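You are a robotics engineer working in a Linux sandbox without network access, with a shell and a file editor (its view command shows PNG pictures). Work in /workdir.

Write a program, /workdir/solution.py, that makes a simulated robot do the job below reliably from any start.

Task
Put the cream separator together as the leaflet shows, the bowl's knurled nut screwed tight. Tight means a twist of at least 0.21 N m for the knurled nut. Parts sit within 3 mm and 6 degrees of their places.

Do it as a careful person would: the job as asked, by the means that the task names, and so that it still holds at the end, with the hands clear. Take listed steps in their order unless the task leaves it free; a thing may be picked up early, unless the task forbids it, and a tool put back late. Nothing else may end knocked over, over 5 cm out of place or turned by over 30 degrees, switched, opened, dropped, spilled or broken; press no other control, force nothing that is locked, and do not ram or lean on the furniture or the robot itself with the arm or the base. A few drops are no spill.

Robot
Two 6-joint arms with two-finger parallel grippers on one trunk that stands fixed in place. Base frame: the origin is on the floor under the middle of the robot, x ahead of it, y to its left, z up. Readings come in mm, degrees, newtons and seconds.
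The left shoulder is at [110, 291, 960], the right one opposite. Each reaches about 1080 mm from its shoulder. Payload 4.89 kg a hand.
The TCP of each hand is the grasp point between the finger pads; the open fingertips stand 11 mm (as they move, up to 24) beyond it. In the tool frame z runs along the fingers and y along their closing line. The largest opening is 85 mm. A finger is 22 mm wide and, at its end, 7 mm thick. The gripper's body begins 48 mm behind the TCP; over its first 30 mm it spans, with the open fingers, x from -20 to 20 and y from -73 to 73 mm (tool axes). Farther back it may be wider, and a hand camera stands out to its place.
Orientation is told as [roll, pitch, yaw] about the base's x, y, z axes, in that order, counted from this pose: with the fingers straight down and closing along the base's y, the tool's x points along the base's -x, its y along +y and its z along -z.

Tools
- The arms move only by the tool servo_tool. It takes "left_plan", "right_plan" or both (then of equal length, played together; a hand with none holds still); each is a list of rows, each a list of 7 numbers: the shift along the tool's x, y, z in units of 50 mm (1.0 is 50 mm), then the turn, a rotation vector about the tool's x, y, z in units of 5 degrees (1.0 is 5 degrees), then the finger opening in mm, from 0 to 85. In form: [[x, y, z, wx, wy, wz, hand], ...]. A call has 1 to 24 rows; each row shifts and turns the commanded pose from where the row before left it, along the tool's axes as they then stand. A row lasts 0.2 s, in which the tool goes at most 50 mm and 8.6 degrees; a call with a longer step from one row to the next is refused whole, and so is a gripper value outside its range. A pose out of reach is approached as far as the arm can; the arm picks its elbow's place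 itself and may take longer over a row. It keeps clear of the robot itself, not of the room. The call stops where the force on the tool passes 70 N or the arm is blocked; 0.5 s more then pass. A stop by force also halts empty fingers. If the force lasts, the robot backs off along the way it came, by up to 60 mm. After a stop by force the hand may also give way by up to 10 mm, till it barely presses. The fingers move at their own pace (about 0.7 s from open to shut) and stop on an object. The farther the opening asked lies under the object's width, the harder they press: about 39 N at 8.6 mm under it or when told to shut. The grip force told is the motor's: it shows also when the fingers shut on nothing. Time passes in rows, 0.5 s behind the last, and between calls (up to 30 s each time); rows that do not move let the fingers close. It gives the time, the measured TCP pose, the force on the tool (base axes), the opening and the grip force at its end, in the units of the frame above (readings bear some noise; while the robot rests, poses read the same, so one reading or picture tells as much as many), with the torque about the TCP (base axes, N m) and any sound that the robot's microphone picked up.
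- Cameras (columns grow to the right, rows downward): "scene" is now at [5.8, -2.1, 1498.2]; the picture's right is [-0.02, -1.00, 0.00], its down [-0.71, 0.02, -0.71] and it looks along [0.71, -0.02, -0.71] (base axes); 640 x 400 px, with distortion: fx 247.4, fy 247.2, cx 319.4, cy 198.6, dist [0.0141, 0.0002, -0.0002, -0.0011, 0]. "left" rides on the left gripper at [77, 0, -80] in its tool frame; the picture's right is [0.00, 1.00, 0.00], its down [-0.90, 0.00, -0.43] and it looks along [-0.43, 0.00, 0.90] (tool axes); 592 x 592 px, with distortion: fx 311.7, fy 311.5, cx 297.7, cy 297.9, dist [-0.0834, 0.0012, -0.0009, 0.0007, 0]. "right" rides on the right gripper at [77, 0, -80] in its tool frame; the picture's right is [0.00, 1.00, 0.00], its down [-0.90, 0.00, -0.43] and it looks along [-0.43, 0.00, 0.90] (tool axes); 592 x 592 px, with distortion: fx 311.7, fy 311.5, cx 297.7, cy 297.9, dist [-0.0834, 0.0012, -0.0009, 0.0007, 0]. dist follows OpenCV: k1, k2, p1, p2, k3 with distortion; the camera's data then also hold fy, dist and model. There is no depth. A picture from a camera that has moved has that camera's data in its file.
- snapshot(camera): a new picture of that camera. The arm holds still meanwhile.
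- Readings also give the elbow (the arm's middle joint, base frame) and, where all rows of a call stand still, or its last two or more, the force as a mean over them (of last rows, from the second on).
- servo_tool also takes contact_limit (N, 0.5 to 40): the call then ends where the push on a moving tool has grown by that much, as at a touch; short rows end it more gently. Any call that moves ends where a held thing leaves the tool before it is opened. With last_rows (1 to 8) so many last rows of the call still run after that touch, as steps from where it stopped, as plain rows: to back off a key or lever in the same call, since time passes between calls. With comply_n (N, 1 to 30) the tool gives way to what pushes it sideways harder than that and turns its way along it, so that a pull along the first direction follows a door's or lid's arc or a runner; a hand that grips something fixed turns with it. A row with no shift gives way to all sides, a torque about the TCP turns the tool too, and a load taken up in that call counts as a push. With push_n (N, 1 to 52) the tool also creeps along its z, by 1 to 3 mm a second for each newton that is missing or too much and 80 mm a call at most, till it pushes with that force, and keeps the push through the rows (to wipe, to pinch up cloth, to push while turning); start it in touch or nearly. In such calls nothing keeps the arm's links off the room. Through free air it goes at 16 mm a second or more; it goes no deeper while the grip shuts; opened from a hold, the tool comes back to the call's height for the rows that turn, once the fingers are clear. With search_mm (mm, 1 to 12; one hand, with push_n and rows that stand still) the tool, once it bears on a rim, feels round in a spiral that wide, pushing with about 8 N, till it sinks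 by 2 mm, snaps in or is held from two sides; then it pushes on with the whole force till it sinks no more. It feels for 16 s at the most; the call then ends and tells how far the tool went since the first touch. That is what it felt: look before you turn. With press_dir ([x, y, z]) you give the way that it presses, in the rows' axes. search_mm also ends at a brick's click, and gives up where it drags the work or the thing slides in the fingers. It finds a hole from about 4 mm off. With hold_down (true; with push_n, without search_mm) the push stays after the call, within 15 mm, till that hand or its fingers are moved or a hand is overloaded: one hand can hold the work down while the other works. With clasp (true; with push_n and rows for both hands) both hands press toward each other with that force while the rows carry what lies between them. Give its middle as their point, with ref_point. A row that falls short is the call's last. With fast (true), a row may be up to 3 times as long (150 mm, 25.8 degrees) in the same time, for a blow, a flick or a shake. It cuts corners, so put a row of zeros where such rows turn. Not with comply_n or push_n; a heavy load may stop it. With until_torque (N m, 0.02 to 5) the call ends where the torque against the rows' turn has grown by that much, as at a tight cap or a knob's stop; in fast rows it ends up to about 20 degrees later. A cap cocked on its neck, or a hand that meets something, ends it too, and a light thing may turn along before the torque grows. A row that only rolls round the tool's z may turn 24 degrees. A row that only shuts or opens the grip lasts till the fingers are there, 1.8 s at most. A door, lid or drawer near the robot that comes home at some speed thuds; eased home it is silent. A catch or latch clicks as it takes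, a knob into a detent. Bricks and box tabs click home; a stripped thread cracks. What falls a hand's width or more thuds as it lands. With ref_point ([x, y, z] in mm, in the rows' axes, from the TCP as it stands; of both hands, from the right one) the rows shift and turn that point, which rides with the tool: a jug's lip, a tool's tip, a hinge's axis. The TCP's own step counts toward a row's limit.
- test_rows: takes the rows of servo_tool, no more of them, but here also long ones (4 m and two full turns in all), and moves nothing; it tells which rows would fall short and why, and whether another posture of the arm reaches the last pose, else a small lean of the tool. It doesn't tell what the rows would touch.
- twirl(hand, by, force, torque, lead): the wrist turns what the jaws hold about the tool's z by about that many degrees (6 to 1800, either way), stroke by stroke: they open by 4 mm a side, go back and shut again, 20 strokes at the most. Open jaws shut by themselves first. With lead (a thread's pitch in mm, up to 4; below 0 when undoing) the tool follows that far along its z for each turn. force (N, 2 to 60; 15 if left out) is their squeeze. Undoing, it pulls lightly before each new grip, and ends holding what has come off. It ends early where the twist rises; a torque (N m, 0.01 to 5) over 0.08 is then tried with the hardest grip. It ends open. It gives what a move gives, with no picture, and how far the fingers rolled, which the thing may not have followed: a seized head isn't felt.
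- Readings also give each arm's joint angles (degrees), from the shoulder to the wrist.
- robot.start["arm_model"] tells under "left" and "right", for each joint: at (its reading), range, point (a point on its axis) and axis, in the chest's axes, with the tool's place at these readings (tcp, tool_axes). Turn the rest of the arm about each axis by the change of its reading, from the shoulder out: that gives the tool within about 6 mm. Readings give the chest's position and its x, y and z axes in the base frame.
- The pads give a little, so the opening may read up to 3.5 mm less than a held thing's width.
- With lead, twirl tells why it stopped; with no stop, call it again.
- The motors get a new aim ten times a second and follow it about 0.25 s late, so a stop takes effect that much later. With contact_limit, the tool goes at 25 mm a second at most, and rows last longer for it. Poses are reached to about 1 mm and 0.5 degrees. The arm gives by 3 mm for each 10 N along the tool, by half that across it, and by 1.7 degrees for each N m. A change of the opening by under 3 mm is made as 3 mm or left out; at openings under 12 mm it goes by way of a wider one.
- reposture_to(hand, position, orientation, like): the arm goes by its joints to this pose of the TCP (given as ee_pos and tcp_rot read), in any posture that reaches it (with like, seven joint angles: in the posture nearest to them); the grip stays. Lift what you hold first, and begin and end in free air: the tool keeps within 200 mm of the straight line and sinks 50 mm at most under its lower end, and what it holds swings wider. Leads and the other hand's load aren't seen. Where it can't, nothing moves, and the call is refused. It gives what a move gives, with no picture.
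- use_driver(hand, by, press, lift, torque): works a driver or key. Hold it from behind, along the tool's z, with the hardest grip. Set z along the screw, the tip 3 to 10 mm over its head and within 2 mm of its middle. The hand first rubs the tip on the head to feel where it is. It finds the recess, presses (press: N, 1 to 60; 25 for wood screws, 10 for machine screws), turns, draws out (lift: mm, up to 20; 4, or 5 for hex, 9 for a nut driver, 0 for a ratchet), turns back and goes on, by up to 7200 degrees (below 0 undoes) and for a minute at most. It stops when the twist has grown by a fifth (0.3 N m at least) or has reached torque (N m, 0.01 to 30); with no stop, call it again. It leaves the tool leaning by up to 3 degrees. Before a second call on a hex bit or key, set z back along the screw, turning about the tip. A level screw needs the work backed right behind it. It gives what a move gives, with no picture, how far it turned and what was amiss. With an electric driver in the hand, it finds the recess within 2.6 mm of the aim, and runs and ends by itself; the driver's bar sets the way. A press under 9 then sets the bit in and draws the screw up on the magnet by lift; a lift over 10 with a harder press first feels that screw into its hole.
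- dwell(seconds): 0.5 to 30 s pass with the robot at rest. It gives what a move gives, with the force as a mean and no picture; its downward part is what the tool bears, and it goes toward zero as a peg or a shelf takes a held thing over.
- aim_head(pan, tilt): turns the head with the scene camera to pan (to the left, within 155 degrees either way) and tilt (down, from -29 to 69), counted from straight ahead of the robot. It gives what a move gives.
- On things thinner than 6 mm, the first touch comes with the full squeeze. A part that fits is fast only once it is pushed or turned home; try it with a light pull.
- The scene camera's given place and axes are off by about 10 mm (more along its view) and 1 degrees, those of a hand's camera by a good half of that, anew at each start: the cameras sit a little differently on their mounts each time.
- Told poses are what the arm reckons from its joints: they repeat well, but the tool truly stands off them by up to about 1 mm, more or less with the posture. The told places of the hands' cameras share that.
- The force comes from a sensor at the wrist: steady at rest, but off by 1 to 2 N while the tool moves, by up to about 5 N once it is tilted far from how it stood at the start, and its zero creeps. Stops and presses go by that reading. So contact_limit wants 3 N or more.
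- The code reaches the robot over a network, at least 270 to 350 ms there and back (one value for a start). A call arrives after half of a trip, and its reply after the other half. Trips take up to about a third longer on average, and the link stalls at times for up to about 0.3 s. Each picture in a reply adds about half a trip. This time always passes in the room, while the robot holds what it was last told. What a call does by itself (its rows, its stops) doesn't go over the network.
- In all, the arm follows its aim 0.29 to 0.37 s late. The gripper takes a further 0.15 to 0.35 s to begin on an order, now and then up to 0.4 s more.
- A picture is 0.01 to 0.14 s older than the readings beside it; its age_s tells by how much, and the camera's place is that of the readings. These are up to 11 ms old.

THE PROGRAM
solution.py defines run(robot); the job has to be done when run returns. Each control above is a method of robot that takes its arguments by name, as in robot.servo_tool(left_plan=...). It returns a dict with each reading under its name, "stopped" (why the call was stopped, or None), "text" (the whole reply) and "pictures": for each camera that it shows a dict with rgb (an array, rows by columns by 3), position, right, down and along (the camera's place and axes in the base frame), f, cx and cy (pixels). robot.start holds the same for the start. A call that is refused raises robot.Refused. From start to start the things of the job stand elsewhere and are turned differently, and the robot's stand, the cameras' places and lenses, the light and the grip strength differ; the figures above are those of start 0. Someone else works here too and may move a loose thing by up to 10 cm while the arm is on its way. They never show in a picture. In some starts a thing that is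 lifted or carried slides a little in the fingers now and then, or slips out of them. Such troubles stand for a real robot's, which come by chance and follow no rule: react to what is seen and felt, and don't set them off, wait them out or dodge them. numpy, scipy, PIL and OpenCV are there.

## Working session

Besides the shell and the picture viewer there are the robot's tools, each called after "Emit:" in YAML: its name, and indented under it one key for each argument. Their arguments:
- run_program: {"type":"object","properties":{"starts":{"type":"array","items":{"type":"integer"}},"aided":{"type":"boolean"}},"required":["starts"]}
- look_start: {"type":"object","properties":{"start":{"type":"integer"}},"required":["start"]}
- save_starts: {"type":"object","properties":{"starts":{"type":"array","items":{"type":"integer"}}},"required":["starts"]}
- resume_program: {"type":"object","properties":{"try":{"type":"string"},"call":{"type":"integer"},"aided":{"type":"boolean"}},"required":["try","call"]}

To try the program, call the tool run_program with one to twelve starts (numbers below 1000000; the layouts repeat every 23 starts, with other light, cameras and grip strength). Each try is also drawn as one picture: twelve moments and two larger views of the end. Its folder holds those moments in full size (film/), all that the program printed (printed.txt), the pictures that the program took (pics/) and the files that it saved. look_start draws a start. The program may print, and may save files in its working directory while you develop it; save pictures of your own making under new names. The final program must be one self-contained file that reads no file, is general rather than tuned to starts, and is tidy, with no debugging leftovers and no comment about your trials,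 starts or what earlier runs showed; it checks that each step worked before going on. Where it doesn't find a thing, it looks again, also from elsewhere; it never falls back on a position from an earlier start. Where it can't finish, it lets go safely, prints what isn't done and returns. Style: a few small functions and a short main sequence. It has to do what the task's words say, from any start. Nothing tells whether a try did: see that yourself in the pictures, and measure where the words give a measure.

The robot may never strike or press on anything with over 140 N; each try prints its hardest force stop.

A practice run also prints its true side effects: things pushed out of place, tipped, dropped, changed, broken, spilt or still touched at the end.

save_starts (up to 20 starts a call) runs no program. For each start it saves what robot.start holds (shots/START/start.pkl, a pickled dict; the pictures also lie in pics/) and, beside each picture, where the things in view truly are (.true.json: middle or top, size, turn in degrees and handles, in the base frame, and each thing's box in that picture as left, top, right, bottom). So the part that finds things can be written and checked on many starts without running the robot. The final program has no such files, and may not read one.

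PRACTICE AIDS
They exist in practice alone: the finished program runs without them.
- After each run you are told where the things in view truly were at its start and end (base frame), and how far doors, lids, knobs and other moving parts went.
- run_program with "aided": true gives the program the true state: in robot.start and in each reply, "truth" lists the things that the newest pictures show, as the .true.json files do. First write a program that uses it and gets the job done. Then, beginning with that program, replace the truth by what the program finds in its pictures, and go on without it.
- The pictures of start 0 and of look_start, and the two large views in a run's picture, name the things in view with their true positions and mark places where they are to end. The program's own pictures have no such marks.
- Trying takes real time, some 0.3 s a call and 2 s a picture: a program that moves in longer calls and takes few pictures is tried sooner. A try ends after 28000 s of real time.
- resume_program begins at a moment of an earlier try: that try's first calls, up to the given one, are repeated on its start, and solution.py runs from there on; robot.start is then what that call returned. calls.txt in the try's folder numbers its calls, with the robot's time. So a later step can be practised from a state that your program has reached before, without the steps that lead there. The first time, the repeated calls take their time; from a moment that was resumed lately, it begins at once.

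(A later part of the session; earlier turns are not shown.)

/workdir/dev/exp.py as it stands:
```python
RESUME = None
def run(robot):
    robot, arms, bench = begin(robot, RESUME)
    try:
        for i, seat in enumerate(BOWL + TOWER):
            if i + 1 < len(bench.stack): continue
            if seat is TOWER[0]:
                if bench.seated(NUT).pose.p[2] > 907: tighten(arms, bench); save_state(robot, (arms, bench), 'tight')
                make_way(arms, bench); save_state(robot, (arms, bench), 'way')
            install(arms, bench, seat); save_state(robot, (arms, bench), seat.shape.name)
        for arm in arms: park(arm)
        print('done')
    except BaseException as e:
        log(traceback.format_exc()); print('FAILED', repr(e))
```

```bash
cd /workdir && wc -l src/*.py dev/*.py && cat build.sh
```

```text
  186 src/10_motion.py
  122 src/20_shapes.py
  279 src/30_vision.py
  251 src/40_bench.py
  151 src/50_hands.py
  199 src/60_work.py
   77 src/90_main.py
   24 dev/ba.py
   55 dev/base.py
   13 dev/chk.py
   17 dev/col.py
    8 dev/ed.py
   14 dev/exp.py
   30 dev/exp_bowl.py
   33 dev/exp_put.py
   80 dev/fitlab.py
   51 dev/hook.py
   15 dev/mont.py
   57 dev/off.py
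   15 dev/show.py
   10 dev/t1.py
    9 dev/t2.py
   20 dev/t_bench.py
   21 dev/t_cal.py
   44 dev/t_dims.py
   37 dev/t_peg.py
   26 dev/t_ring.py
   18 dev/t_search.py
 1862 total
#!/bin/bash
cd /workdir
if [ "$1" = dev ]; then cat src/*.py dev/hook.py dev/exp.py > solution.py; else cat src/*.py | grep -v '#DBG$' > solution.py; fi
python3 -m py_compile solution.py
```

```bash
cd /workdir && cat src/00*.py src/10_motion.py src/20_shapes.py
```

```text
"""Assembles the cream separator in the order of its leaflet."""
from copy import copy
from dataclasses import dataclass
from itertools import product

import cv2
import numpy as np
from scipy.optimize import least_squares
from scipy.spatial.transform import Rotation

TABLE = 740.0
UP = np.array([0.0, 0.0, 1.0])
FINGERS_DOWN = np.diag([-1.0, 1.0, -1.0])
CAMERA_IN_TOOL = np.array([77.0, 0.0, -80.0])


class Trouble(Exception):
    """A step did not go as planned."""


# ---------------------------------------------------------------- geometry

def turn(vector):
    """Rotation matrix of a rotation vector in degrees."""
    return cv2.Rodrigues(np.radians(np.asarray(vector, float)))[0]


def turn_vector(matrix):
    return Rotation.from_matrix(matrix).as_rotvec(degrees=True)


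def wrap(degrees):
    return (degrees + 180.0) % 360.0 - 180.0


def heading(vector):
    return np.degrees(np.arctan2(vector[1], vector[0]))


def towards(degrees):
    return np.array([np.cos(np.radians(degrees)), np.sin(np.radians(degrees)), 0.0])


def unit(vectors):
    return vectors / np.maximum(np.linalg.norm(vectors, axis=-1, keepdims=True), 1e-9)


def swing(a, b):
    """The least rotation that takes direction a to direction b."""
    axis = np.cross(a, b)
    return turn(unit(axis) * np.degrees(np.arctan2(np.linalg.norm(axis), a @ b)))


@dataclass
class Pose:
    p: np.ndarray
    R: np.ndarray

    def __matmul__(self, other):
        return Pose(self.p + self.R @ other.p, self.R @ other.R)

    def inverse(self):
        return Pose(-self.R.T @ self.p, self.R.T)

    def apply(self, points):
        return np.asarray(points) @ self.R.T + self.p

    def shifted(self, shift):
        return Pose(self.p + shift, self.R)

    def at_height(self, z):
        return self.shifted((z - self.p[2]) * UP)


def upright(x, y, z, yaw=0.0):
    return Pose(np.array([x, y, z], float), turn(yaw * UP))


def tool_axes(yaw, lean=0.0, roll=0.0):
    """Fingers down, their tips swung by lean away from the camera and by roll along the closing line."""
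    return turn(yaw * UP) @ turn([roll, 0, 0]) @ turn([0, -lean, 0]) @ FINGERS_DOWN


# ---------------------------------------------------------------- arms

class Arm:
    def __init__(self, robot, side):
        self.robot, self.side = robot, side
        self.sign = 1 if side == "left" else -1
        self.base = np.array([60.0, 420.0 * self.sign, 960.0])
        self.mount, self.green, self.hold = np.zeros(6), None, None
        self.read(robot.start)
        self.opening = min(self.width, 85.0)

    def read(self, reply):
        angles = Rotation.from_euler("xyz", reply[self.side + "_tcp_rot"], degrees=True)
        self.pose = Pose(np.array(reply[self.side + "_ee_pos"], float), angles.as_matrix() @ FINGERS_DOWN)
        self.force = np.array(reply[self.side + "_force"], float)
        self.moment = np.array(reply[self.side + "_moment"], float)
        self.width = reply[self.side + "_grip_width"]
        self.reply = reply
        return reply

    def bearing(self, point):
        return heading(np.asarray(point)[:2] - self.base[:2])

    def posture(self, pose):
        """The wrist's middle, the way that the arm points, the wrist's link and the forearm's end, from the base."""
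        wrist = pose.p - 242 * pose.R[:, 2] - self.base
        ahead = towards(heading(wrist) + self.sign * np.degrees(np.arcsin(134 / max(np.hypot(*wrist[:2]), 135))))
        fingers = pose.R[:, 2]
        link = unit(fingers @ ahead * UP - fingers[2] * ahead)
        end = wrist - 100 * link
        return wrist, ahead, link, end @ ahead * ahead + end[2] * UP

    def spare(self, pose):
        """Roughly how many mm the arm has to spare at this pose; below 0 it cannot take it."""
        wrist, _, link, end = self.posture(pose)
        roll = np.degrees(np.arccos(np.clip(-link @ pose.R[:, 0], -1, 1)))
        return min(815 - np.linalg.norm(end), 3 * (168 - roll), np.hypot(*wrist[:2]) - 250)

    def links(self, pose):
        """Points along the middle of the forearm and the wrist."""
        wrist, ahead, link, end = self.posture(pose)
        along = np.linalg.norm(end) / 2 + 18
        elbow = along * unit(end) + np.sqrt(max(425 ** 2 - along ** 2, 0)) * unit(end @ ahead * UP - end[2] * ahead)
        joints = elbow, end, wrist - 100 * link, wrist
        return self.base + np.vstack([np.linspace(a, b, 8) for a, b in zip(joints, joints[1:])])

    def reachable(self, pose):
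        """The pose, drawn in toward the shoulder as far as is needed."""
        for _ in range(40):
            if self.spare(pose) > 4:
                break
            pose = pose.shifted(-5 * towards(self.bearing(pose.p)))
        return pose

    def yaw_and_lean(self, pose):
        """Splits an orientation into a yaw within the wrist's range and the rest."""
        level = swing(pose.R[:, 2], -UP) @ pose.R
        bearing = self.bearing(pose.p - 242 * pose.R[:, 2])
        yaw = bearing + wrap(heading(-level[:, 0]) - bearing)
        return yaw, turn_vector(turn(-yaw * UP) @ pose.R @ FINGERS_DOWN)

    def line(self, start, end, step):
        """Poses along a straight line, eased at both ends."""
        (yaw0, lean0), (yaw1, lean1) = self.yaw_and_lean(start), self.yaw_and_lean(end)
        angle = np.hypot(yaw1 - yaw0, np.linalg.norm(lean1 - lean0))
        count = int(np.ceil(max(np.linalg.norm(end.p - start.p) / step, angle / 7.5, 1)))
        shares = np.cumsum([0.5] + [1.0] * (count - 1) + [0.5]) / count if count > 1 else [1.0]
        return [Pose(start.p + s * (end.p - start.p),
                     turn((yaw0 + s * (yaw1 - yaw0)) * UP) @ turn(lean0 + s * (lean1 - lean0)) @ FINGERS_DOWN)
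                for s in shares]

    def send(self, rows, **options):
        plan = [[float(v) for v in row] + [float(self.opening)] for row in rows]
        return self.read(self.robot.servo_tool(**{self.side + "_plan": plan}, **options))

    def move(self, *poses, step=45.0, **options):
        """Goes through the poses; returns why it was stopped, or None."""
        path = [self.pose]
        for pose in poses:
            path += self.line(path[-1], pose, step)
        path.append(path[-1])
        steps = [a.inverse() @ b for a, b in zip(path, path[1:])]
        rows = [[*(s.p / 50), *(turn_vector(s.R) / 5)] for s in steps]
        for first in range(0, len(rows), 24):
            if self.send(rows[first:first + 24], **options)["stopped"]:
                return self.reply["stopped"]
        return None

    def settle(self, pose):
        """Goes to a pose nearby and takes out what is left of the error."""
        for share in (1.0, 0.7, 0.7):
            miss = pose.p - self.pose.p
            if np.linalg.norm(miss[:2]) < 0.55 and abs(miss[2]) < 1:
                break
            if self.move(pose.shifted((share - 1) * miss), step=10.0, contact_limit=8):
                raise Trouble("the hand has met something")

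    def grip(self, opening):
        self.opening = float(np.clip(opening, 0, 85))
        self.send([[0] * 6] * 3)

    def look(self):
        return View(self.robot.snapshot(camera=self.side)["pictures"][self.side], self)


# ---------------------------------------------------------------- the parts

GREEN, GREY, WOOD, GOLD, BLUE, RED, BLACK = range(7)
TINTS = np.array([[0, 0], [0.24, 0.12], [0.52, -0.35], [0.55, -0.9], [-0.25, 0.65], [1.1, 0.05]], np.float32)


def circle(radius, z, count):
    angles = np.arange(count) * 2 * np.pi / count
    return np.c_[radius * np.cos(angles), radius * np.sin(angles), np.full(count, z)]


class Shape:
    """A turned part: its section as (radius, height) corners, and which of them show as edges."""

    def __init__(self, name, section, edges, colour, patches, rest=TABLE):
        self.name, self.colour, self.rest = name, colour, rest
        self.section = np.array(section, float)
        self.radius, self.height = self.section.max(0)
        self.solid = np.zeros((int(self.height * 4) + 2, int(self.radius * 4) + 2), np.uint8)
        cv2.fillPoly(self.solid, [np.round(self.section * 4).astype(np.int32)], 1)
        widths = np.array([np.flatnonzero(row).max(initial=0) / 4 for row in self.solid])
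        self.envelope = np.maximum.accumulate(widths[::-1])[::-1]
        self.points = np.vstack([circle(r, z, int(np.clip(2 * r, 24, 90))) for r, z in self.section[edges]])
        self.tangents = unit(np.cross(UP, self.points))
        self.patches = np.vstack([circle(r, z, 12) for r, z in patches])

    def distance(self, points):
        """Roughly how far points (in the part's frame) are from the part and from the room under it."""
        row = np.round(points[:, 2] * 4).astype(int).clip(0, len(self.envelope) - 3)
        return np.maximum(np.hypot(points[:, 0], points[:, 1]) - self.envelope[row], points[:, 2] - self.height)

    def outline(self, eye):
        """Points on the edges that this eye may see, and their tangents."""
        return self.points, self.tangents

    def contains(self, points):
        column = np.round(np.hypot(points[..., 0], points[..., 1]) * 4).astype(int)
        row = np.round(points[..., 2] * 4).astype(int)
        rows, columns = self.solid.shape
        inside = (row >= 0) & (row < rows) & (column < columns)
        return inside & (self.solid[row.clip(0, rows - 1), column.clip(0, columns - 1)] > 0)

    def hides(self, points, eye):
        """Which of these points the part itself hides from the eye (all in its own frame)."""
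        depths = np.arange(1.5, 2 * self.radius + self.height, 1.0)
        return self.contains(points[:, None] + unit(eye - points)[:, None] * depths[:, None]).any(1)


class Peg(Shape):
    """The tap peg: its tip at the origin, its shaft along z and the long side of its head along x."""
    HEAD, CORE, ROUND, SHAFT = 110 * UP, np.array([15.7, 4.1, 6.9]), 3.0, 5.75

    def __init__(self):
        super().__init__("tap peg", [(0, 0), (6, 0), (6, 100), (20, 100), (20, 120), (0, 120)], [1], RED, [(0, 0)])
        self.patches = np.array([[5.8 * x, 5.8 * y, z] for x, y, _ in circle(1, 0, 8) for z in range(10, 95, 12)])

    def distance(self, points):
        head = np.abs(points - self.HEAD) - self.CORE
        shaft = np.stack([np.hypot(points[..., 0], points[..., 1]) - self.SHAFT, np.abs(points[..., 2] - 55) - 55], -1)
        return np.minimum(*(np.linalg.norm(np.maximum(d, 0), axis=-1) for d in (head, shaft + self.ROUND))) - self.ROUND

    def contains(self, points):
        return self.distance(points) < -0.4

    def outline(self, eye):
        side = unit(np.cross(UP, eye))
        marks = [(sign * self.SHAFT * side + z * UP, UP) for sign in (-1, 1) for z in range(8, 98, 5)]
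        down = unit(np.cross(side, eye - 4 * UP))
        down *= -np.sign(down[2])
        end = self.ROUND * (UP + down) + (self.SHAFT - self.ROUND) * unit(down * [1, 1, 0])
        marks += [(end + k * side, side) for k in np.linspace(-1, 1, 5)]
        for axis, half, count in zip(np.eye(3), self.CORE, (12, 4, 6)):
            across = unit(np.cross(axis, eye - self.HEAD))
            for normal, share in product((across, -across), np.linspace(-0.85, 0.85, count)):
                marks.append((self.HEAD + np.sign(normal.round(6)) * self.CORE + self.ROUND * normal + share * half * axis, axis))
        return tuple(np.array(column) for column in zip(*marks))


HOUSING = Shape("housing", [(0, 0), (88, 0), (88, 15), (66.8, 77), (56, 77), (56, 81), (52, 85.8), (11, 85.8),
                            (11, 93), (5, 93), (5, 110), (0, 115)], [3, 5, 6, 8], RED, [(62, 77)])
BASE = Shape("bowl base", [(0, 0), (34, 0), (34, 10), (28, 10), (28.1, 11.4), (11.6, 29.2), (8.8, 29.2), (8.8, 80),
                           (5, 83), (0, 83)], [2, 4, 5, 8], GREY, [(20, 21), (31, 10)])
SEAL = Shape("rubber seal", [(29.8, 2), (32, 0), (33.9, 2), (32, 4)], [0, 2], BLACK, [(32, 3.5)], TABLE + 24)
DISC = Shape("cone disc", [(26, 0), (28, 0), (28, 1.7), (12.6, 17.5), (9.6, 17.5), (9.6, 14.5)], [2, 3, 4],
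             GREY, [(21, 9)], TABLE + 22)
TOP_DISC = Shape("necked top disc", [(26, 0), (28, 0), (28, 1.7), (12.5, 17.5), (12.5, 33), (9.7, 33), (9.7, 15)],
                 [2, 3, 4, 5], GOLD, [(21, 9)], TABLE + 22)
HOOD = Shape("bowl hood", [(30, 0), (34, 0), (34, 22.3), (17, 39.6), (17, 57), (9.4, 57), (9.4, 38), (30, 20)],
             [2, 3, 4, 5], GREY, [(25, 31), (13, 57)])
NUT = Shape("knurled nut", [(9, 0), (15.8, 0), (15.8, 11.3), (8.8, 12.4)], [1, 2, 3], GOLD, [(12.5, 12)])
SKIM = Shape("skim milk spout", [(58.5, 0), (62, 0), (62, 62.7), (58.7, 62.7), (58.5, 36), (23.5, 74), (23.5, 71),
                                 (58.5, 30)], [1, 2, 3, 5], GREY, [(35, 62), (60, 62)])
CREAM = Shape("cream spout", [(58.5, 0), (62, 0), (62, 50), (58.5, 50), (58.5, 12), (22, 33), (20, 32.5), (58.5, 6)],
              [2, 3, 6], GOLD, [(35, 25), (60, 50)])
CHAMBER = Shape("float chamber", [(0, 0), (56, 0), (56, 6), (62, 6), (62, 10.1), (30, 11.8), (29.2, 47.2), (26.8, 47.2),
                                  (26.8, 11), (0, 11)], [4, 5, 6, 7], GREY, [(45, 11.5), (28, 47.3)])
FLOAT = Shape("float", [(0, 0), (23, 0), (23, 11.7), (20.2, 15.6), (6.3, 16), (6.3, 30), (5.1, 32), (0, 32)],
              [2, 3, 6], BLUE, [(15, 16)])
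TANK = Shape("milk tank", [(0, 0), (25, 0), (25, 12), (42, 14), (79.5, 42), (87.5, 101), (91, 101), (91, 102.8),
                           (84.7, 102.8), (77, 43), (42.9, 15.8), (0, 15)], [7, 8, 9, 10], GREY,
             [(57, 31), (87.5, 103)])
PEG = Peg()
COUNTS = {TANK: 1, SKIM: 1, CREAM: 1, CHAMBER: 1, FLOAT: 1, HOOD: 1, BASE: 1, TOP_DISC: 1, SEAL: 1, DISC: 6, NUT: 1, PEG: 1}
PIPES = {SKIM: np.linspace([72, 0, 44.5], [136, 0, 38.5], 9), CREAM: np.linspace([72, 0, 19], [136, 0, 13.5], 9)}


@dataclass(eq=False)
class Seat:
    """A step of the leaflet: the height of the part's foot when home and when it first enters, and its guide."""
    shape: Shape
    height: float
    entry: float
    guide: Shape = HOUSING
    yaws: tuple = tuple(range(0, 360, 10))


BOWL = [Seat(BASE, 833, 855), Seat(SEAL, 843, 916), *(Seat(DISC, 847.7 + 2.9 * i, 916) for i in range(6)),
        Seat(TOP_DISC, 865, 916), Seat(HOOD, 847.3, 916), Seat(NUT, 912.8, 916)]
TOWER = [Seat(SKIM, 817.2, 917, yaws=(90,)), Seat(CREAM, 873.1, 917, SKIM, (-90,)), Seat(CHAMBER, 916, 924, CREAM),
         Seat(FLOAT, 927, 964, CHAMBER), Seat(TANK, 951, 964, CHAMBER), Seat(PEG, 965, 990, TANK, (-90, 90))]cat: 'src/00*.py': No such file or directory
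```

```bash
cd /workdir && cat src/30_vision.py src/40_bench.py
```

```text
# ---------------------------------------------------------------- seeing

def fingertip(opening):
    """How far the fingertips stand beyond the TCP at this opening."""
    return np.sqrt(57.15 ** 2 - (opening / 2 - 5.5) ** 2) - 32.85


def mount_pose(mount):
    return Pose(mount[:3], turn(mount[3:]))


def alignment(field, normals):
    """1 where an edge of the picture has this normal, -1 where it runs across."""
    nx, ny = normals[..., 0], normals[..., 1]
    return field[..., 0] * (nx * nx - ny * ny) + field[..., 1] * 2 * nx * ny


class View:
    """A picture of a hand's camera, with colours told relative to the table's green."""

    def __init__(self, picture, arm):
        self.arm, self.tool, self.opening = arm, arm.pose, arm.width
        self.told = Pose(arm.pose.apply(CAMERA_IN_TOOL),
                         np.array([picture[k] for k in ("right", "down", "along")], float).T)
        self.focal = np.array([picture["f"], picture["fy"]])
        self.centre = np.array([picture["cx"], picture["cy"]])
        self.dist = np.array(picture["dist"], float)
        self.size = np.array(picture["rgb"].shape[1::-1])
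        smooth = cv2.GaussianBlur(picture["rgb"].astype(np.float32), (0, 0), 0.8) + 4
        tint = np.log(smooth[..., [0, 2]] / smooth[..., 1:2])
        if arm.green is None:
            table = (tint < -0.04).all(2) & (smooth[..., 1] > 40)
            arm.green = np.median(tint[table], 0), np.median(smooth[table, 1])
        tint -= arm.green[0]
        labels = ((tint[:, :, None] - TINTS) ** 2).sum(3).argmin(2)
        light = smooth.max(2)
        around = cv2.morphologyEx(light, cv2.MORPH_CLOSE, np.ones((21, 21)))
        self.masks = [labels == colour for colour in range(len(TINTS))]
        self.masks.append(light < np.minimum(0.62 * around, 0.75 * arm.green[1]))
        self.image = smooth * np.float32(95 / arm.green[1])
        gx, gy = (cv2.Sobel(20 * np.sqrt(self.image), -1, *order, scale=1 / 8) for order in ((1, 0), (0, 1)))
        field = np.dstack([(gx * gx - gy * gy).sum(2), 2 * (gx * gy).sum(2)])
        self.field = cv2.GaussianBlur(field / (np.linalg.norm(field, axis=2, keepdims=True) + 25), (0, 0), 0.8)
        self.crisp = unit(self.field)

    @property
    def eye(self):
        return self.told @ mount_pose(self.arm.mount)

    def project(self, points, eye=None):
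        local = (eye or self.eye).inverse().apply(points)
        flat = (local[..., :2] / np.maximum(local[..., 2:], 1.0)).clip(-1.6, 1.6)
        x, y = flat[..., 0], flat[..., 1]
        k1, k2, p1, p2, k3 = self.dist
        r2 = x * x + y * y
        gain = 1 + r2 * (k1 + r2 * (k2 + r2 * k3))
        return self.centre + self.focal * np.stack([x * gain + 2 * p1 * x * y + p2 * (r2 + 2 * x * x),
                                                    y * gain + 2 * p2 * x * y + p1 * (r2 + 2 * y * y)], -1)

    def on_plane(self, pixels, z):
        matrix = np.array([[self.focal[0], 0, self.centre[0]], [0, self.focal[1], self.centre[1]], [0, 0, 1]])
        flat = cv2.undistortPoints(np.array(pixels, float).reshape(-1, 1, 2), matrix, self.dist)[:, 0]
        rays = np.c_[flat, np.ones(len(flat))] @ self.eye.R.T
        return self.eye.p + rays * (z - self.eye.p[2]) / np.minimum(rays[:, 2:], -1e-3)

    def at(self, image, pixels):
        spots = np.round(pixels).astype(int).clip(0, self.size - 1)
        return image[spots[..., 1], spots[..., 0]]

    def shows(self, points):
        """Which points lie in the picture and not behind the gripper."""
        pixels = self.project(points)
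        seen = ((pixels > 4) & (pixels < self.size - 5)).all(-1)
        eye, local = (self.tool.inverse().apply(p) for p in (self.eye.p, points))
        half, tip = self.opening / 2, fingertip(self.opening) + 1
        for low, high in (((-13, half - 1, -30), (13, half + 14, tip)), ((-13, -half - 14, -30), (13, 1 - half, tip)),
                          ((-20, -75, -150), (20, 75, -24))):
            with np.errstate(divide="ignore", invalid="ignore"):
                a, b = (low - eye) / (local - eye), (high - eye) / (local - eye)
            enter, leave = np.minimum(a, b).max(-1), np.maximum(a, b).min(-1)
            seen &= ~((enter < leave) & (enter < 1) & (leave > 0))
        return seen

    def covered(self, things):
        """The mask of what these parts cover."""
        mask = np.zeros(self.size[::-1], np.uint8)
        for shape, pose in things:
            rings = np.vstack([circle(r + 3, z, 24) for r, z in shape.section])
            cv2.fillConvexPoly(mask, cv2.convexHull(self.project(pose.apply(rings)).astype(np.int32)), 1)
        return mask > 0

    def normals(self, points, tangents):
        pixels = self.project(points)
        along = unit(self.project(points + 0.2 * tangents) - pixels)
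        return pixels, np.stack([along[..., 1], -along[..., 0]], -1)

    def edges(self, pixels, normals, window):
        """Offset along each normal to the best edge within the window, and that edge's strength."""
        offsets = np.arange(-np.ceil(window) - 1, np.ceil(window) + 1.1, 0.5)
        across = normals[:, ::-1] * [-1, 1]
        lines = [((pixels + k * across)[:, None] + offsets[:, None] * normals[:, None]).astype(np.float32)
                 for k in (-1.5, 0, 1.5)]
        profile = sum(cv2.remap(self.image, line, None, cv2.INTER_CUBIC) for line in lines) / 3
        slope = np.linalg.norm(profile[:, 2:] - profile[:, :-2], axis=2)
        before, here, after, offsets = slope[:, :-2], slope[:, 1:-1], slope[:, 2:], offsets[2:-2]
        peaks = here * (here >= before) * (here >= after)
        best = np.arange(len(pixels)), (np.sqrt(peaks) * np.exp(-(offsets / window) ** 2)).argmax(1)
        bend = np.minimum(before[best] - 2 * here[best] + after[best], -1e-6)
        return offsets[best[1]] + (0.25 * (before[best] - after[best]) / bend).clip(-0.5, 0.5), peaks[best]


def visible(view, shape, pose, points, screens=()):
    """Which of a part's own points show; screens are other (shape, pose) pairs in the way."""
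    world = pose.apply(points)
    seen = view.shows(world)
    for other, place in ((shape, pose), *screens):
        local, eye = (place.inverse().apply(p) for p in (world, view.eye.p))
        if other is not shape or place is not pose:
            ahead = np.linalg.norm(local, axis=1, keepdims=True) - other.radius - other.height / 2
            local = local + unit(eye - local) * np.maximum(ahead, 0)
        seen &= ~other.hides(local, eye)
    return seen


@dataclass
class Trace:
    """Edges in a view that go with points of a part."""
    view: View
    points: np.ndarray
    pixels: np.ndarray
    normals: np.ndarray
    weights: np.ndarray

    def errors(self, pose, eye=None):
        return ((self.view.project(pose.apply(self.points), eye) - self.pixels) * self.normals).sum(1)


def trace(view, shape, pose, window, screens=()):
    points, tangents = shape.outline(pose.inverse().apply(view.eye.p))
    seen = visible(view, shape, pose, points, screens)
    if seen.sum() < 15:
        return None
    pixels, normals = view.normals(pose.apply(points[seen]), tangents[seen] @ pose.R.T)
    offsets, strength = view.edges(pixels, normals, window)
    return Trace(view, points[seen], pixels + offsets[:, None] * normals, normals, ((strength - 2) / 7).clip(0, 1))


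@dataclass
class Sighting:
    pose: Pose
    match: float
    colour: float
    share: float

    @property
    def worth(self):
        return self.match * min(self.colour / 0.7, 1) * min(self.share / 0.6, 1)


def fit(view, shape, start, shift=(5, 5, 0), tilt=(0, 0, 0), screens=(), windows=(4, 2.5, 1.5, 1.5), frame=None):
    """Fits a part's edges to the picture; it may be off by so much along and about the axes of the frame."""
    def posed(change):
        return frame @ Pose(change[:3], turn(change[3:])) @ local

    frame = frame or upright(*start.p)
    local, change = frame.inverse() @ start, np.zeros(6)
    prior = np.diag(1 / np.square(np.r_[shift, tilt] + 0.01))
    for window in windows:
        found = trace(view, shape, posed(change), window, screens)
        if found is None:
            return Sighting(start, 0, 0, 0)
        for _ in range(2):
            errors = found.errors(posed(change))
            slopes = np.stack([(found.errors(posed(change + d)) - errors) * 100 for d in np.eye(6) / 100], 1)
            weights = found.weights / (1 + (3 * errors / window) ** 2)
            change -= np.linalg.solve(slopes.T * weights @ slopes + prior, slopes.T * weights @ errors + prior @ change)
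    pose = posed(change)
    aligned = alignment(view.at(view.crisp, found.pixels), found.normals) > 0.75
    hits = (np.abs(found.errors(pose)) < 0.9) * aligned * np.minimum(2 * found.weights, 1)
    patches = shape.patches[visible(view, shape, pose, shape.patches, screens)]
    colours = view.at(view.masks[shape.colour], view.project(pose.apply(patches)))
    eye = pose.inverse().apply(view.eye.p)
    bare = ~shape.hides(shape.outline(eye)[0], eye)
    return Sighting(pose, hits.mean(), colours.sum() / max(len(colours), 4), len(hits) / max(bare.sum(), 1))


def edge_scores(view, shape, axes, places):
    """How well the picture's edges run along the part's, for many places at once."""
    points, tangents = shape.points[::2] @ axes.T, shape.tangents[::2] @ axes.T
    pixels, normals = view.normals(places[:, None] + points, tangents)
    return alignment(view.at(view.field, pixels), normals).mean(1)


def lying_peg(head, bearing, on_edge):
    """The peg on the table with its head here and its tip toward the bearing."""
    rise = 19.3 if on_edge else 7.2
    axes = turn(bearing * UP) @ turn([0, np.degrees((rise - 6.1) / 106) - 90, 0]) @ turn((0 if on_edge else 90) * UP)
    return Pose(np.r_[head[:2], TABLE + rise] - axes @ PEG.HEAD, axes)


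def fit_lying_peg(view, pose, screens=(), windows=(4, 2.5, 1.5, 1.5)):
    return fit(view, PEG, pose, (5, 5, 0), (0, 0, 4), screens, windows, upright(*pose.apply(PEG.HEAD)))


def search_peg(view, centre, span, allowed):
    """Sightings of the lying peg: a red bar with a wide end and nothing red beside it."""
    red = view.masks[RED]
    heads = view.on_plane(np.r_[np.argwhere(red[::2, ::2])[:, ::-1] * 2, [view.centre]], TABLE + 12)
    heads = heads[np.unique(np.round(heads / 3), axis=0, return_index=True)[1]]
    heads = heads[(np.linalg.norm(heads[:, :2] - centre[:2], axis=1) < 1.4 * span + 110) & allowed(heads)]
    if not len(heads):
        return []
    inside = [(x, 0, -6) for x in range(14, 108, 10)] + [(0, y, 0) for y in (-6, 0, 6)]
    outside = [(x, y, -8) for x in range(30, 110, 15) for y in (-13, 13)] + [(122, 0, -8), (-20, 0, -5)]
    bearings = np.arange(0, 360, 3)

    def share(marks, bearing):
        return view.at(red, view.project(heads[:, None] + np.array(marks) @ turn(bearing * UP).T)).mean(1)

    scores = np.array([share(inside, bearing) - share(outside, bearing) for bearing in bearings])
    row, column = np.unravel_index(scores.argmax(), scores.shape)
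    if scores.max() < 0.45:
        return []
    ends = (heads[column], bearings[row]), (heads[column] + 100 * towards(bearings[row]), bearings[row] + 180)
    seen = [fit_lying_peg(view, lying_peg(head + slide * towards(bearing), bearing, on_edge), (), (6, 4, 2.5, 1.5))
            for (head, bearing), slide, on_edge in product(ends, (-7, 0, 7), (False, True))]
    return sorted(seen, key=lambda sighting: -sighting.worth)[:2]


def search(view, shape, centre, span, foot=None, most=4, allowed=None):
    """Sightings of a part at rest within span mm of a place, the best first."""
    if shape is PEG:
        return search_peg(view, centre, span, allowed)
    foot = shape.rest if foot is None else foot
    step = max(2 * (view.eye.p[2] - foot - shape.height / 2) / view.focal[0], 1.0)
    offsets = np.arange(-span, span + step, step)
    places = np.stack(np.meshgrid(centre[0] + offsets, centre[1] + offsets, [foot]), -1).reshape(-1, 3)
    near = np.pad(cv2.dilate(view.masks[shape.colour].astype(np.uint8), np.ones((3, 3)))[1:-1, 1:-1], 1)
    for patches, share in ((shape.patches[:12:6], 0.4), (shape.patches[::2], 0.5)):
        places = places[view.at(near, view.project(places[:, None] + patches)).mean(1) > share]
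    places = places[view.shows(places + shape.height * UP)]
    if allowed:
        places = places[allowed(places)]
    if not len(places):
        return []
    scores = np.concatenate([edge_scores(view, shape, np.eye(3), chunk)
                             for chunk in np.array_split(places, len(places) // 2000 + 1)])
    sightings = []
    while len(sightings) < most and scores.max() > 0.1:
        best = places[scores.argmax()]
        sightings.append(fit(view, shape, upright(*best), (5, 5, 1)))
        scores[np.linalg.norm(places - best, axis=1) < 0.7 * shape.radius] = 0
    return sorted(sightings, key=lambda sighting: -sighting.worth)


def calibrate(arm, sightings):
    """Finds how the camera sits on its mount from (view, shape, pose, key); one key is one standing part."""
    keys = list({key: pose.p.copy() for _, _, pose, key in sightings}.items())
    index = {key: i for i, (key, _) in enumerate(keys)}
    values = np.r_[arm.mount, np.ravel([place[:2] for _, place in keys])]

    def standing(values, shape, key):
        return upright(*values[6 + 2 * index[key]:8 + 2 * index[key]], shape.rest)

    def residuals(values):
        errors = [t.errors(standing(values, shape, key), t.view.told @ mount_pose(values[:6])) * t.weights
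                  for t, shape, key in traces if t]
        return np.concatenate(errors + [values[:6] / [6, 6, 8, 0.6, 0.6, 0.6]])

    traces = [(trace(view, shape, pose, 2), shape, key) for view, shape, pose, key in sightings]
    for loss in ("soft_l1", "cauchy"):
        solution = least_squares(residuals, values, loss=loss, f_scale=0.5, x_scale="jac", max_nfev=25)
        values = solution.x
        arm.mount = values[:6]
        traces = [(trace(view, shape, standing(values, shape, key), 1.5), shape, key)
                  for view, shape, _, key in sightings]
    return values[6:8]


# ---------------------------------------------------------------- what stands where

@dataclass(eq=False)
class Thing:
    shape: Shape
    pose: Pose

    def __iter__(self):
        return iter((self.shape, self.pose))

    @property
    def middle(self):
        return self.pose.apply(self.shape.height / 2 * UP)

    @property
    def skin(self):
        """Points all over the part."""
        points = [circle(r, z, 16) for r, z in self.shape.section] + [np.linspace(0 * UP, self.shape.height * UP, 9)]
        if self.shape is PEG:
            points = [points[-1], PEG.HEAD + np.array(list(product((-19, 19), (-7, 7), (-10, 10))))]
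        return self.pose.apply(np.vstack(points + [PIPES.get(self.shape, np.zeros((1, 3)))]))


def best_turn(views, shape, pose, marks, screens, period=360):
    """The yaw at which marks, points of a part such as its pipe, fall on the part's colour, and their share."""
    angles = np.arange(0, period, 1.0)
    votes, counts = np.zeros((2, len(angles)))
    points = np.vstack([marks @ turn(angle * UP).T for angle in angles])
    for view in views:
        seen = visible(view, shape, pose, points, screens).reshape(len(angles), -1)
        right = view.at(view.masks[shape.colour], view.project(pose.apply(points))).reshape(len(angles), -1)
        votes, counts = votes + (seen * right).sum(1), counts + seen.sum(1)
    share = votes / np.maximum(counts, len(marks) * 0.7)
    near = np.arange(-12, 13)
    peak = max(range(period), key=lambda i: share[(i + near[8:-8]) % period].sum())
    weights = np.maximum(share[(peak + near) % period] - 0.5 * share[peak], 0)
    return peak + near @ weights / max(weights.sum(), 1e-6), share[peak]


def largest(mask, least):
    """The largest patch of a mask, without what is narrower than least cells."""
    labels = cv2.connectedComponents(cv2.morphologyEx(mask.astype(np.uint8), cv2.MORPH_OPEN, np.ones((least, least))))[1]
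    return ((labels == np.bincount(labels[labels > 0], minlength=1).argmax()) & (labels > 0)).astype(np.uint8)


def distance_map(mask):
    """For cells of 5 mm, the distance from the mask; below 0 within it."""
    outside, inside = (cv2.distanceTransform(m, cv2.DIST_L2, 5).clip(0, 400) for m in (1 - mask, mask))
    return 5 * (outside - inside)


class Bench:
    """The table, the housing with what is built on it, and the loose parts."""

    def __init__(self, views, centre):
        self.housing = Thing(HOUSING, upright(*centre, TABLE))
        feet = np.vstack([np.array([[98, 0, 6], [101, 0, 6]]) @ turn(a * UP).T for a in (60, 180, 300)])
        self.facing = (best_turn(views, HOUSING, self.housing.pose, feet, (), 120)[0] + 60) % 120 - 60
        self.stack, self.loose = [self.housing], []
        self.cells = np.stack(np.meshgrid(np.arange(400, 1400, 5.0), np.arange(-900, 900, 5.0), [TABLE]), -1)[:, :, 0]
        top = largest(self.seen_as(views, GREEN), 5)
        self.inland = -distance_map(cv2.fillConvexPoly(top, cv2.convexHull(cv2.findNonZero(top)), 1))
        self.to_leaflet = self.to_board = None

    def map_fixtures(self, views):
        """Maps the distance from the board and from the leaflet."""
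        wood = cv2.morphologyEx(self.seen_as(views, WOOD, 10).astype(np.uint8), cv2.MORPH_CLOSE, np.ones((9, 9)))
        self.to_board = distance_map(largest(wood & (self.inland > 0), 25))
        tall = self.seen_as(views, GREY) & ~self.seen_as(views, GREEN)
        self.to_leaflet = distance_map(largest(tall & (self.to_board > 10) & (self.inland > 15), 9))

    @property
    def things(self):
        return self.stack + self.loose

    def seated(self, shape):
        return next(thing for thing in self.stack if thing.shape is shape)

    def goals(self, seat):
        """The poses in which a part may end on its seat."""
        return [upright(*self.seated(seat.guide).pose.p[:2], seat.height, self.facing + yaw) for yaw in seat.yaws]

    def ahead_of(self, seat):
        """The bench as it will be when the turn of this part of the tower comes."""
        later = copy(self)
        for earlier in TOWER[:TOWER.index(seat)]:
            if all(thing.shape is not earlier.shape for thing in self.stack):
                later.stack = later.stack + [Thing(earlier.shape, later.goals(earlier)[0])]
                later.loose = [thing for thing in later.loose if thing.shape is not earlier.shape]
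        return later

    def seen_as(self, views, colour, height=0):
        """Which cells some view shows in this colour, known parts left aside."""
        cells = self.cells + height * UP
        return np.any([view.shows(cells) & view.at(view.masks[colour] & ~view.covered(self.things), view.project(cells))
                       for view in views], 0)

    def lookup(self, grid, points):
        index = np.round((points[..., :2] - self.cells[0, 0, :2]) / 5).astype(int)
        return grid[index[..., 1].clip(0, grid.shape[0] - 1), index[..., 0].clip(0, grid.shape[1] - 1)]

    def room_for(self, shape, places):
        """Which places lie on the table and are not taken by another part."""
        free = self.lookup(self.inland, places) > 5
        for thing in [self.housing] + self.loose:
            if thing.shape is not PEG:
                least = 0.8 * sum(45 if s is TANK else s.radius for s in (thing.shape, shape))
                free &= np.linalg.norm((places - thing.pose.p)[:, :2], axis=1) > least
        return free

    def screens(self, view, point, but=None):
        """The parts that may stand between the camera and a point."""
        def near(thing):
            line, offset = (view.eye.p - point)[:2], (thing.pose.p - point)[:2]
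            share = np.clip(offset @ line / max(line @ line, 1), 0, 1)
            return np.linalg.norm(offset - share * line) < thing.shape.radius + 60
        return [thing for thing in self.things if thing is not but and thing.shape.height > 40 and near(thing)]

    def refit(self, view, thing, windows=(4, 2.5, 1.5, 1.5), but=None):
        """A sighting of a thing that rests about where it is thought to."""
        screens = self.screens(view, thing.middle, but or thing)
        if thing.shape is PEG:
            return fit_lying_peg(view, thing.pose, screens, windows)
        seen = fit(view, *thing, (4, 4, 0.3), screens=screens, windows=windows)
        seen.pose = Pose(seen.pose.at_height(thing.pose.p[2]).p, thing.pose.R)
        return seen

    def judge(self, views, thing):
        """How well the views agree that a thing is there; its pose is taken from the best of them."""
        seen = [self.refit(view, thing, (3, 1.5)) for view in views if view.shows(thing.middle + 10 * UP)]
        seen = sorted((s for s in seen if s.share > 0.4), key=lambda s: -s.worth)[:2]
        if not seen:
            return 0
        thing.pose = seen[0].pose
        return np.mean([s.worth for s in seen]) * (0.8 + 0.1 * len(seen))

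    def take_stock(self, views, shapes=COUNTS):
        """Adds the parts that the views show and that are not known yet."""
        for shape in shapes:
            missing = COUNTS[shape] - sum(thing.shape is shape for thing in self.things)
            found = []
            for view in views if missing else ():
                for seen in search(view, shape, view.on_plane(view.centre, TABLE)[0], 400, most=missing + 2,
                                   allowed=lambda spots: self.room_for(shape, spots)):
                    thing = Thing(shape, seen.pose if shape is PEG else upright(*seen.pose.p[:2], shape.rest))
                    if seen.worth > 0.35 and all(np.linalg.norm(thing.middle - other.middle) > 4 for other in found):
                        found.append(thing)
            for worth, thing in sorted(((self.judge(views, thing), thing) for thing in found), key=lambda pair: -pair[0]):
                log('  stock', shape.name, thing.middle, round(worth, 2)) if worth > 0.3 else None #DBG
                if missing and worth > 0.45 and self.room_for(shape, thing.middle[None])[0]:
                    self.align(views, thing)
                    self.loose.append(thing)
                    missing -= 1

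    def align(self, views, thing):
        """Turns a spout's x along its pipe, if the views show that."""
        if thing.shape in PIPES:
            others = [other for other in self.things if other is not thing and other.shape.colour == thing.shape.colour
                      and other.shape.radius > 40]
            yaw, share = best_turn(views, thing.shape, upright(*thing.pose.p), PIPES[thing.shape], others)
            log('  pipe', thing.shape.name, round(heading(thing.pose.R[:, 0]), 1), '->', round(wrap(yaw), 1), round(share, 2)) #DBG
            if share > 0.75:
                thing.pose = upright(*thing.pose.p, yaw)

    def clearance(self, points, but=None):
        """The least distance of points from the other parts, the leaflet and, if asked at its level, the board."""
        gaps = [np.maximum(self.lookup(self.to_leaflet, points) + 0.2 * (points[:, 2] - TABLE), points[:, 2] - 1080)]
        if but is None or but.pose.p[2] < TABLE + 8:
            board = self.lookup(self.to_board, points)
            gaps.append(np.maximum(board, points[:, 2] - TABLE - np.where(board < -25, 43, 10)))
        for thing in self.things:
            local = thing.pose.inverse().apply(points)
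            if thing is not but:
                gaps.append(thing.shape.distance(local))
            if thing.shape in PIPES:
                offsets = local[:, None] - PIPES[thing.shape]
                gaps.append(np.maximum(np.linalg.norm(offsets[..., :2], axis=2), offsets[..., 2]).min(1) - 10)
        return np.min(gaps)

    def safe_height(self, start, end):
        """A height at which nothing stands within a hand's breadth of the way."""
        way = np.linspace(start[:2], end[:2], 20)
        return 20 + max([TABLE + 45] + [thing.skin[:, 2].max() for thing in self.things
                                        if np.linalg.norm(way - thing.middle[:2], axis=1).min() < thing.shape.radius + 170])


def sight_housing(view, centre, span):
    """The housing in a view whose camera may sit some way off its told place."""
    seen = [s for rise in (-15, -5, 5, 15) for s in search(view, HOUSING, centre, span, TABLE + rise, most=1)]
    seen = [fit(view, HOUSING, s.pose, (5, 5, 5), (0.3, 0.3, 0)) for s in seen]
    return max((s for s in seen if s.worth > 0.55), key=lambda s: s.worth, default=None)


def park(arm, height=1100.0):
    if np.linalg.norm(arm.pose.p[:2] - [500, 480 * arm.sign]) > 10:
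        rise = arm.reachable(arm.pose.at_height(max(height, arm.pose.p[2])))
        arm.move(rise, Pose(np.array([500, 480 * arm.sign, rise.p[2]]), tool_axes(0)))


def view_from(arm, pose):
    arm.opening = 85.0
    arm.move(arm.reachable(pose))
    return arm.look()


def overview(arm, shift=0.0, height=1090.0):
    """Views of this arm's half of the table, the last one toward its middle."""
    return [view_from(arm, Pose(np.array([x + shift, y * arm.sign + shift, height]), tool_axes(0, lean)))
            for x, y, lean in ((630, 440, 0), (850, 400, 20), (760, 100, 5))]


def view_housing(arm, views):
    """Looks at the housing from several sides, which shows where it is and how the camera sits."""
    seen = sight_housing(views[-1], (780, 0), 250) or sight_housing(overview(arm, -60)[-1], (780, 0), 300)
    if seen is None:
        raise Trouble("the housing is not to be seen")
    bearing = arm.bearing(seen.pose.p)
    above = arm.reachable(Pose(seen.pose.at_height(990).p, tool_axes(bearing)))
    close = [view_from(arm, Pose(above.p - drop * UP, tool_axes(bearing + yaw)))
             for drop, yaw in ((0, 0), (70, -100), (70, 0), (70, 100))]
    sightings = [(view, HOUSING, s.pose, HOUSING) for view in close if (s := sight_housing(view, seen.pose.p, 30))]
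    if len(sightings) < 3:
        raise Trouble("the housing is not seen well enough")
    return close, calibrate(arm, sightings)


def survey(arms):
    """Finds the housing and the loose parts, and calibrates both hand cameras on them."""
    wide, close = [], []
    park(arms[1])
    for arm in arms:
        wide += overview(arm)
        views, centre = view_housing(arm, wide)
        close += views
        park(arm)
    bench = Bench(wide + close, centre)
    bench.take_stock(wide + close[::4])
    centres = []
    for arm in arms:
        sightings = [(view, thing, fit(view, *thing, (5, 5, 1), screens=bench.screens(view, thing.pose.p, thing)))
                     for thing in bench.things for view in wide + close if view.arm is arm and thing.shape is not PEG]
        centres.append(calibrate(arm, [(view, key.shape, s.pose, key) for view, key, s in sightings if s.worth > 0.6]))
    bench.housing.pose = upright(*np.mean(centres, 0), TABLE)
    log('centres', centres) #DBG
    for thing in bench.loose:
        bench.judge(wide + close, thing)
    bench.take_stock(wide + close[::4])
    bench.map_fixtures(wide + close)
    return bench
```

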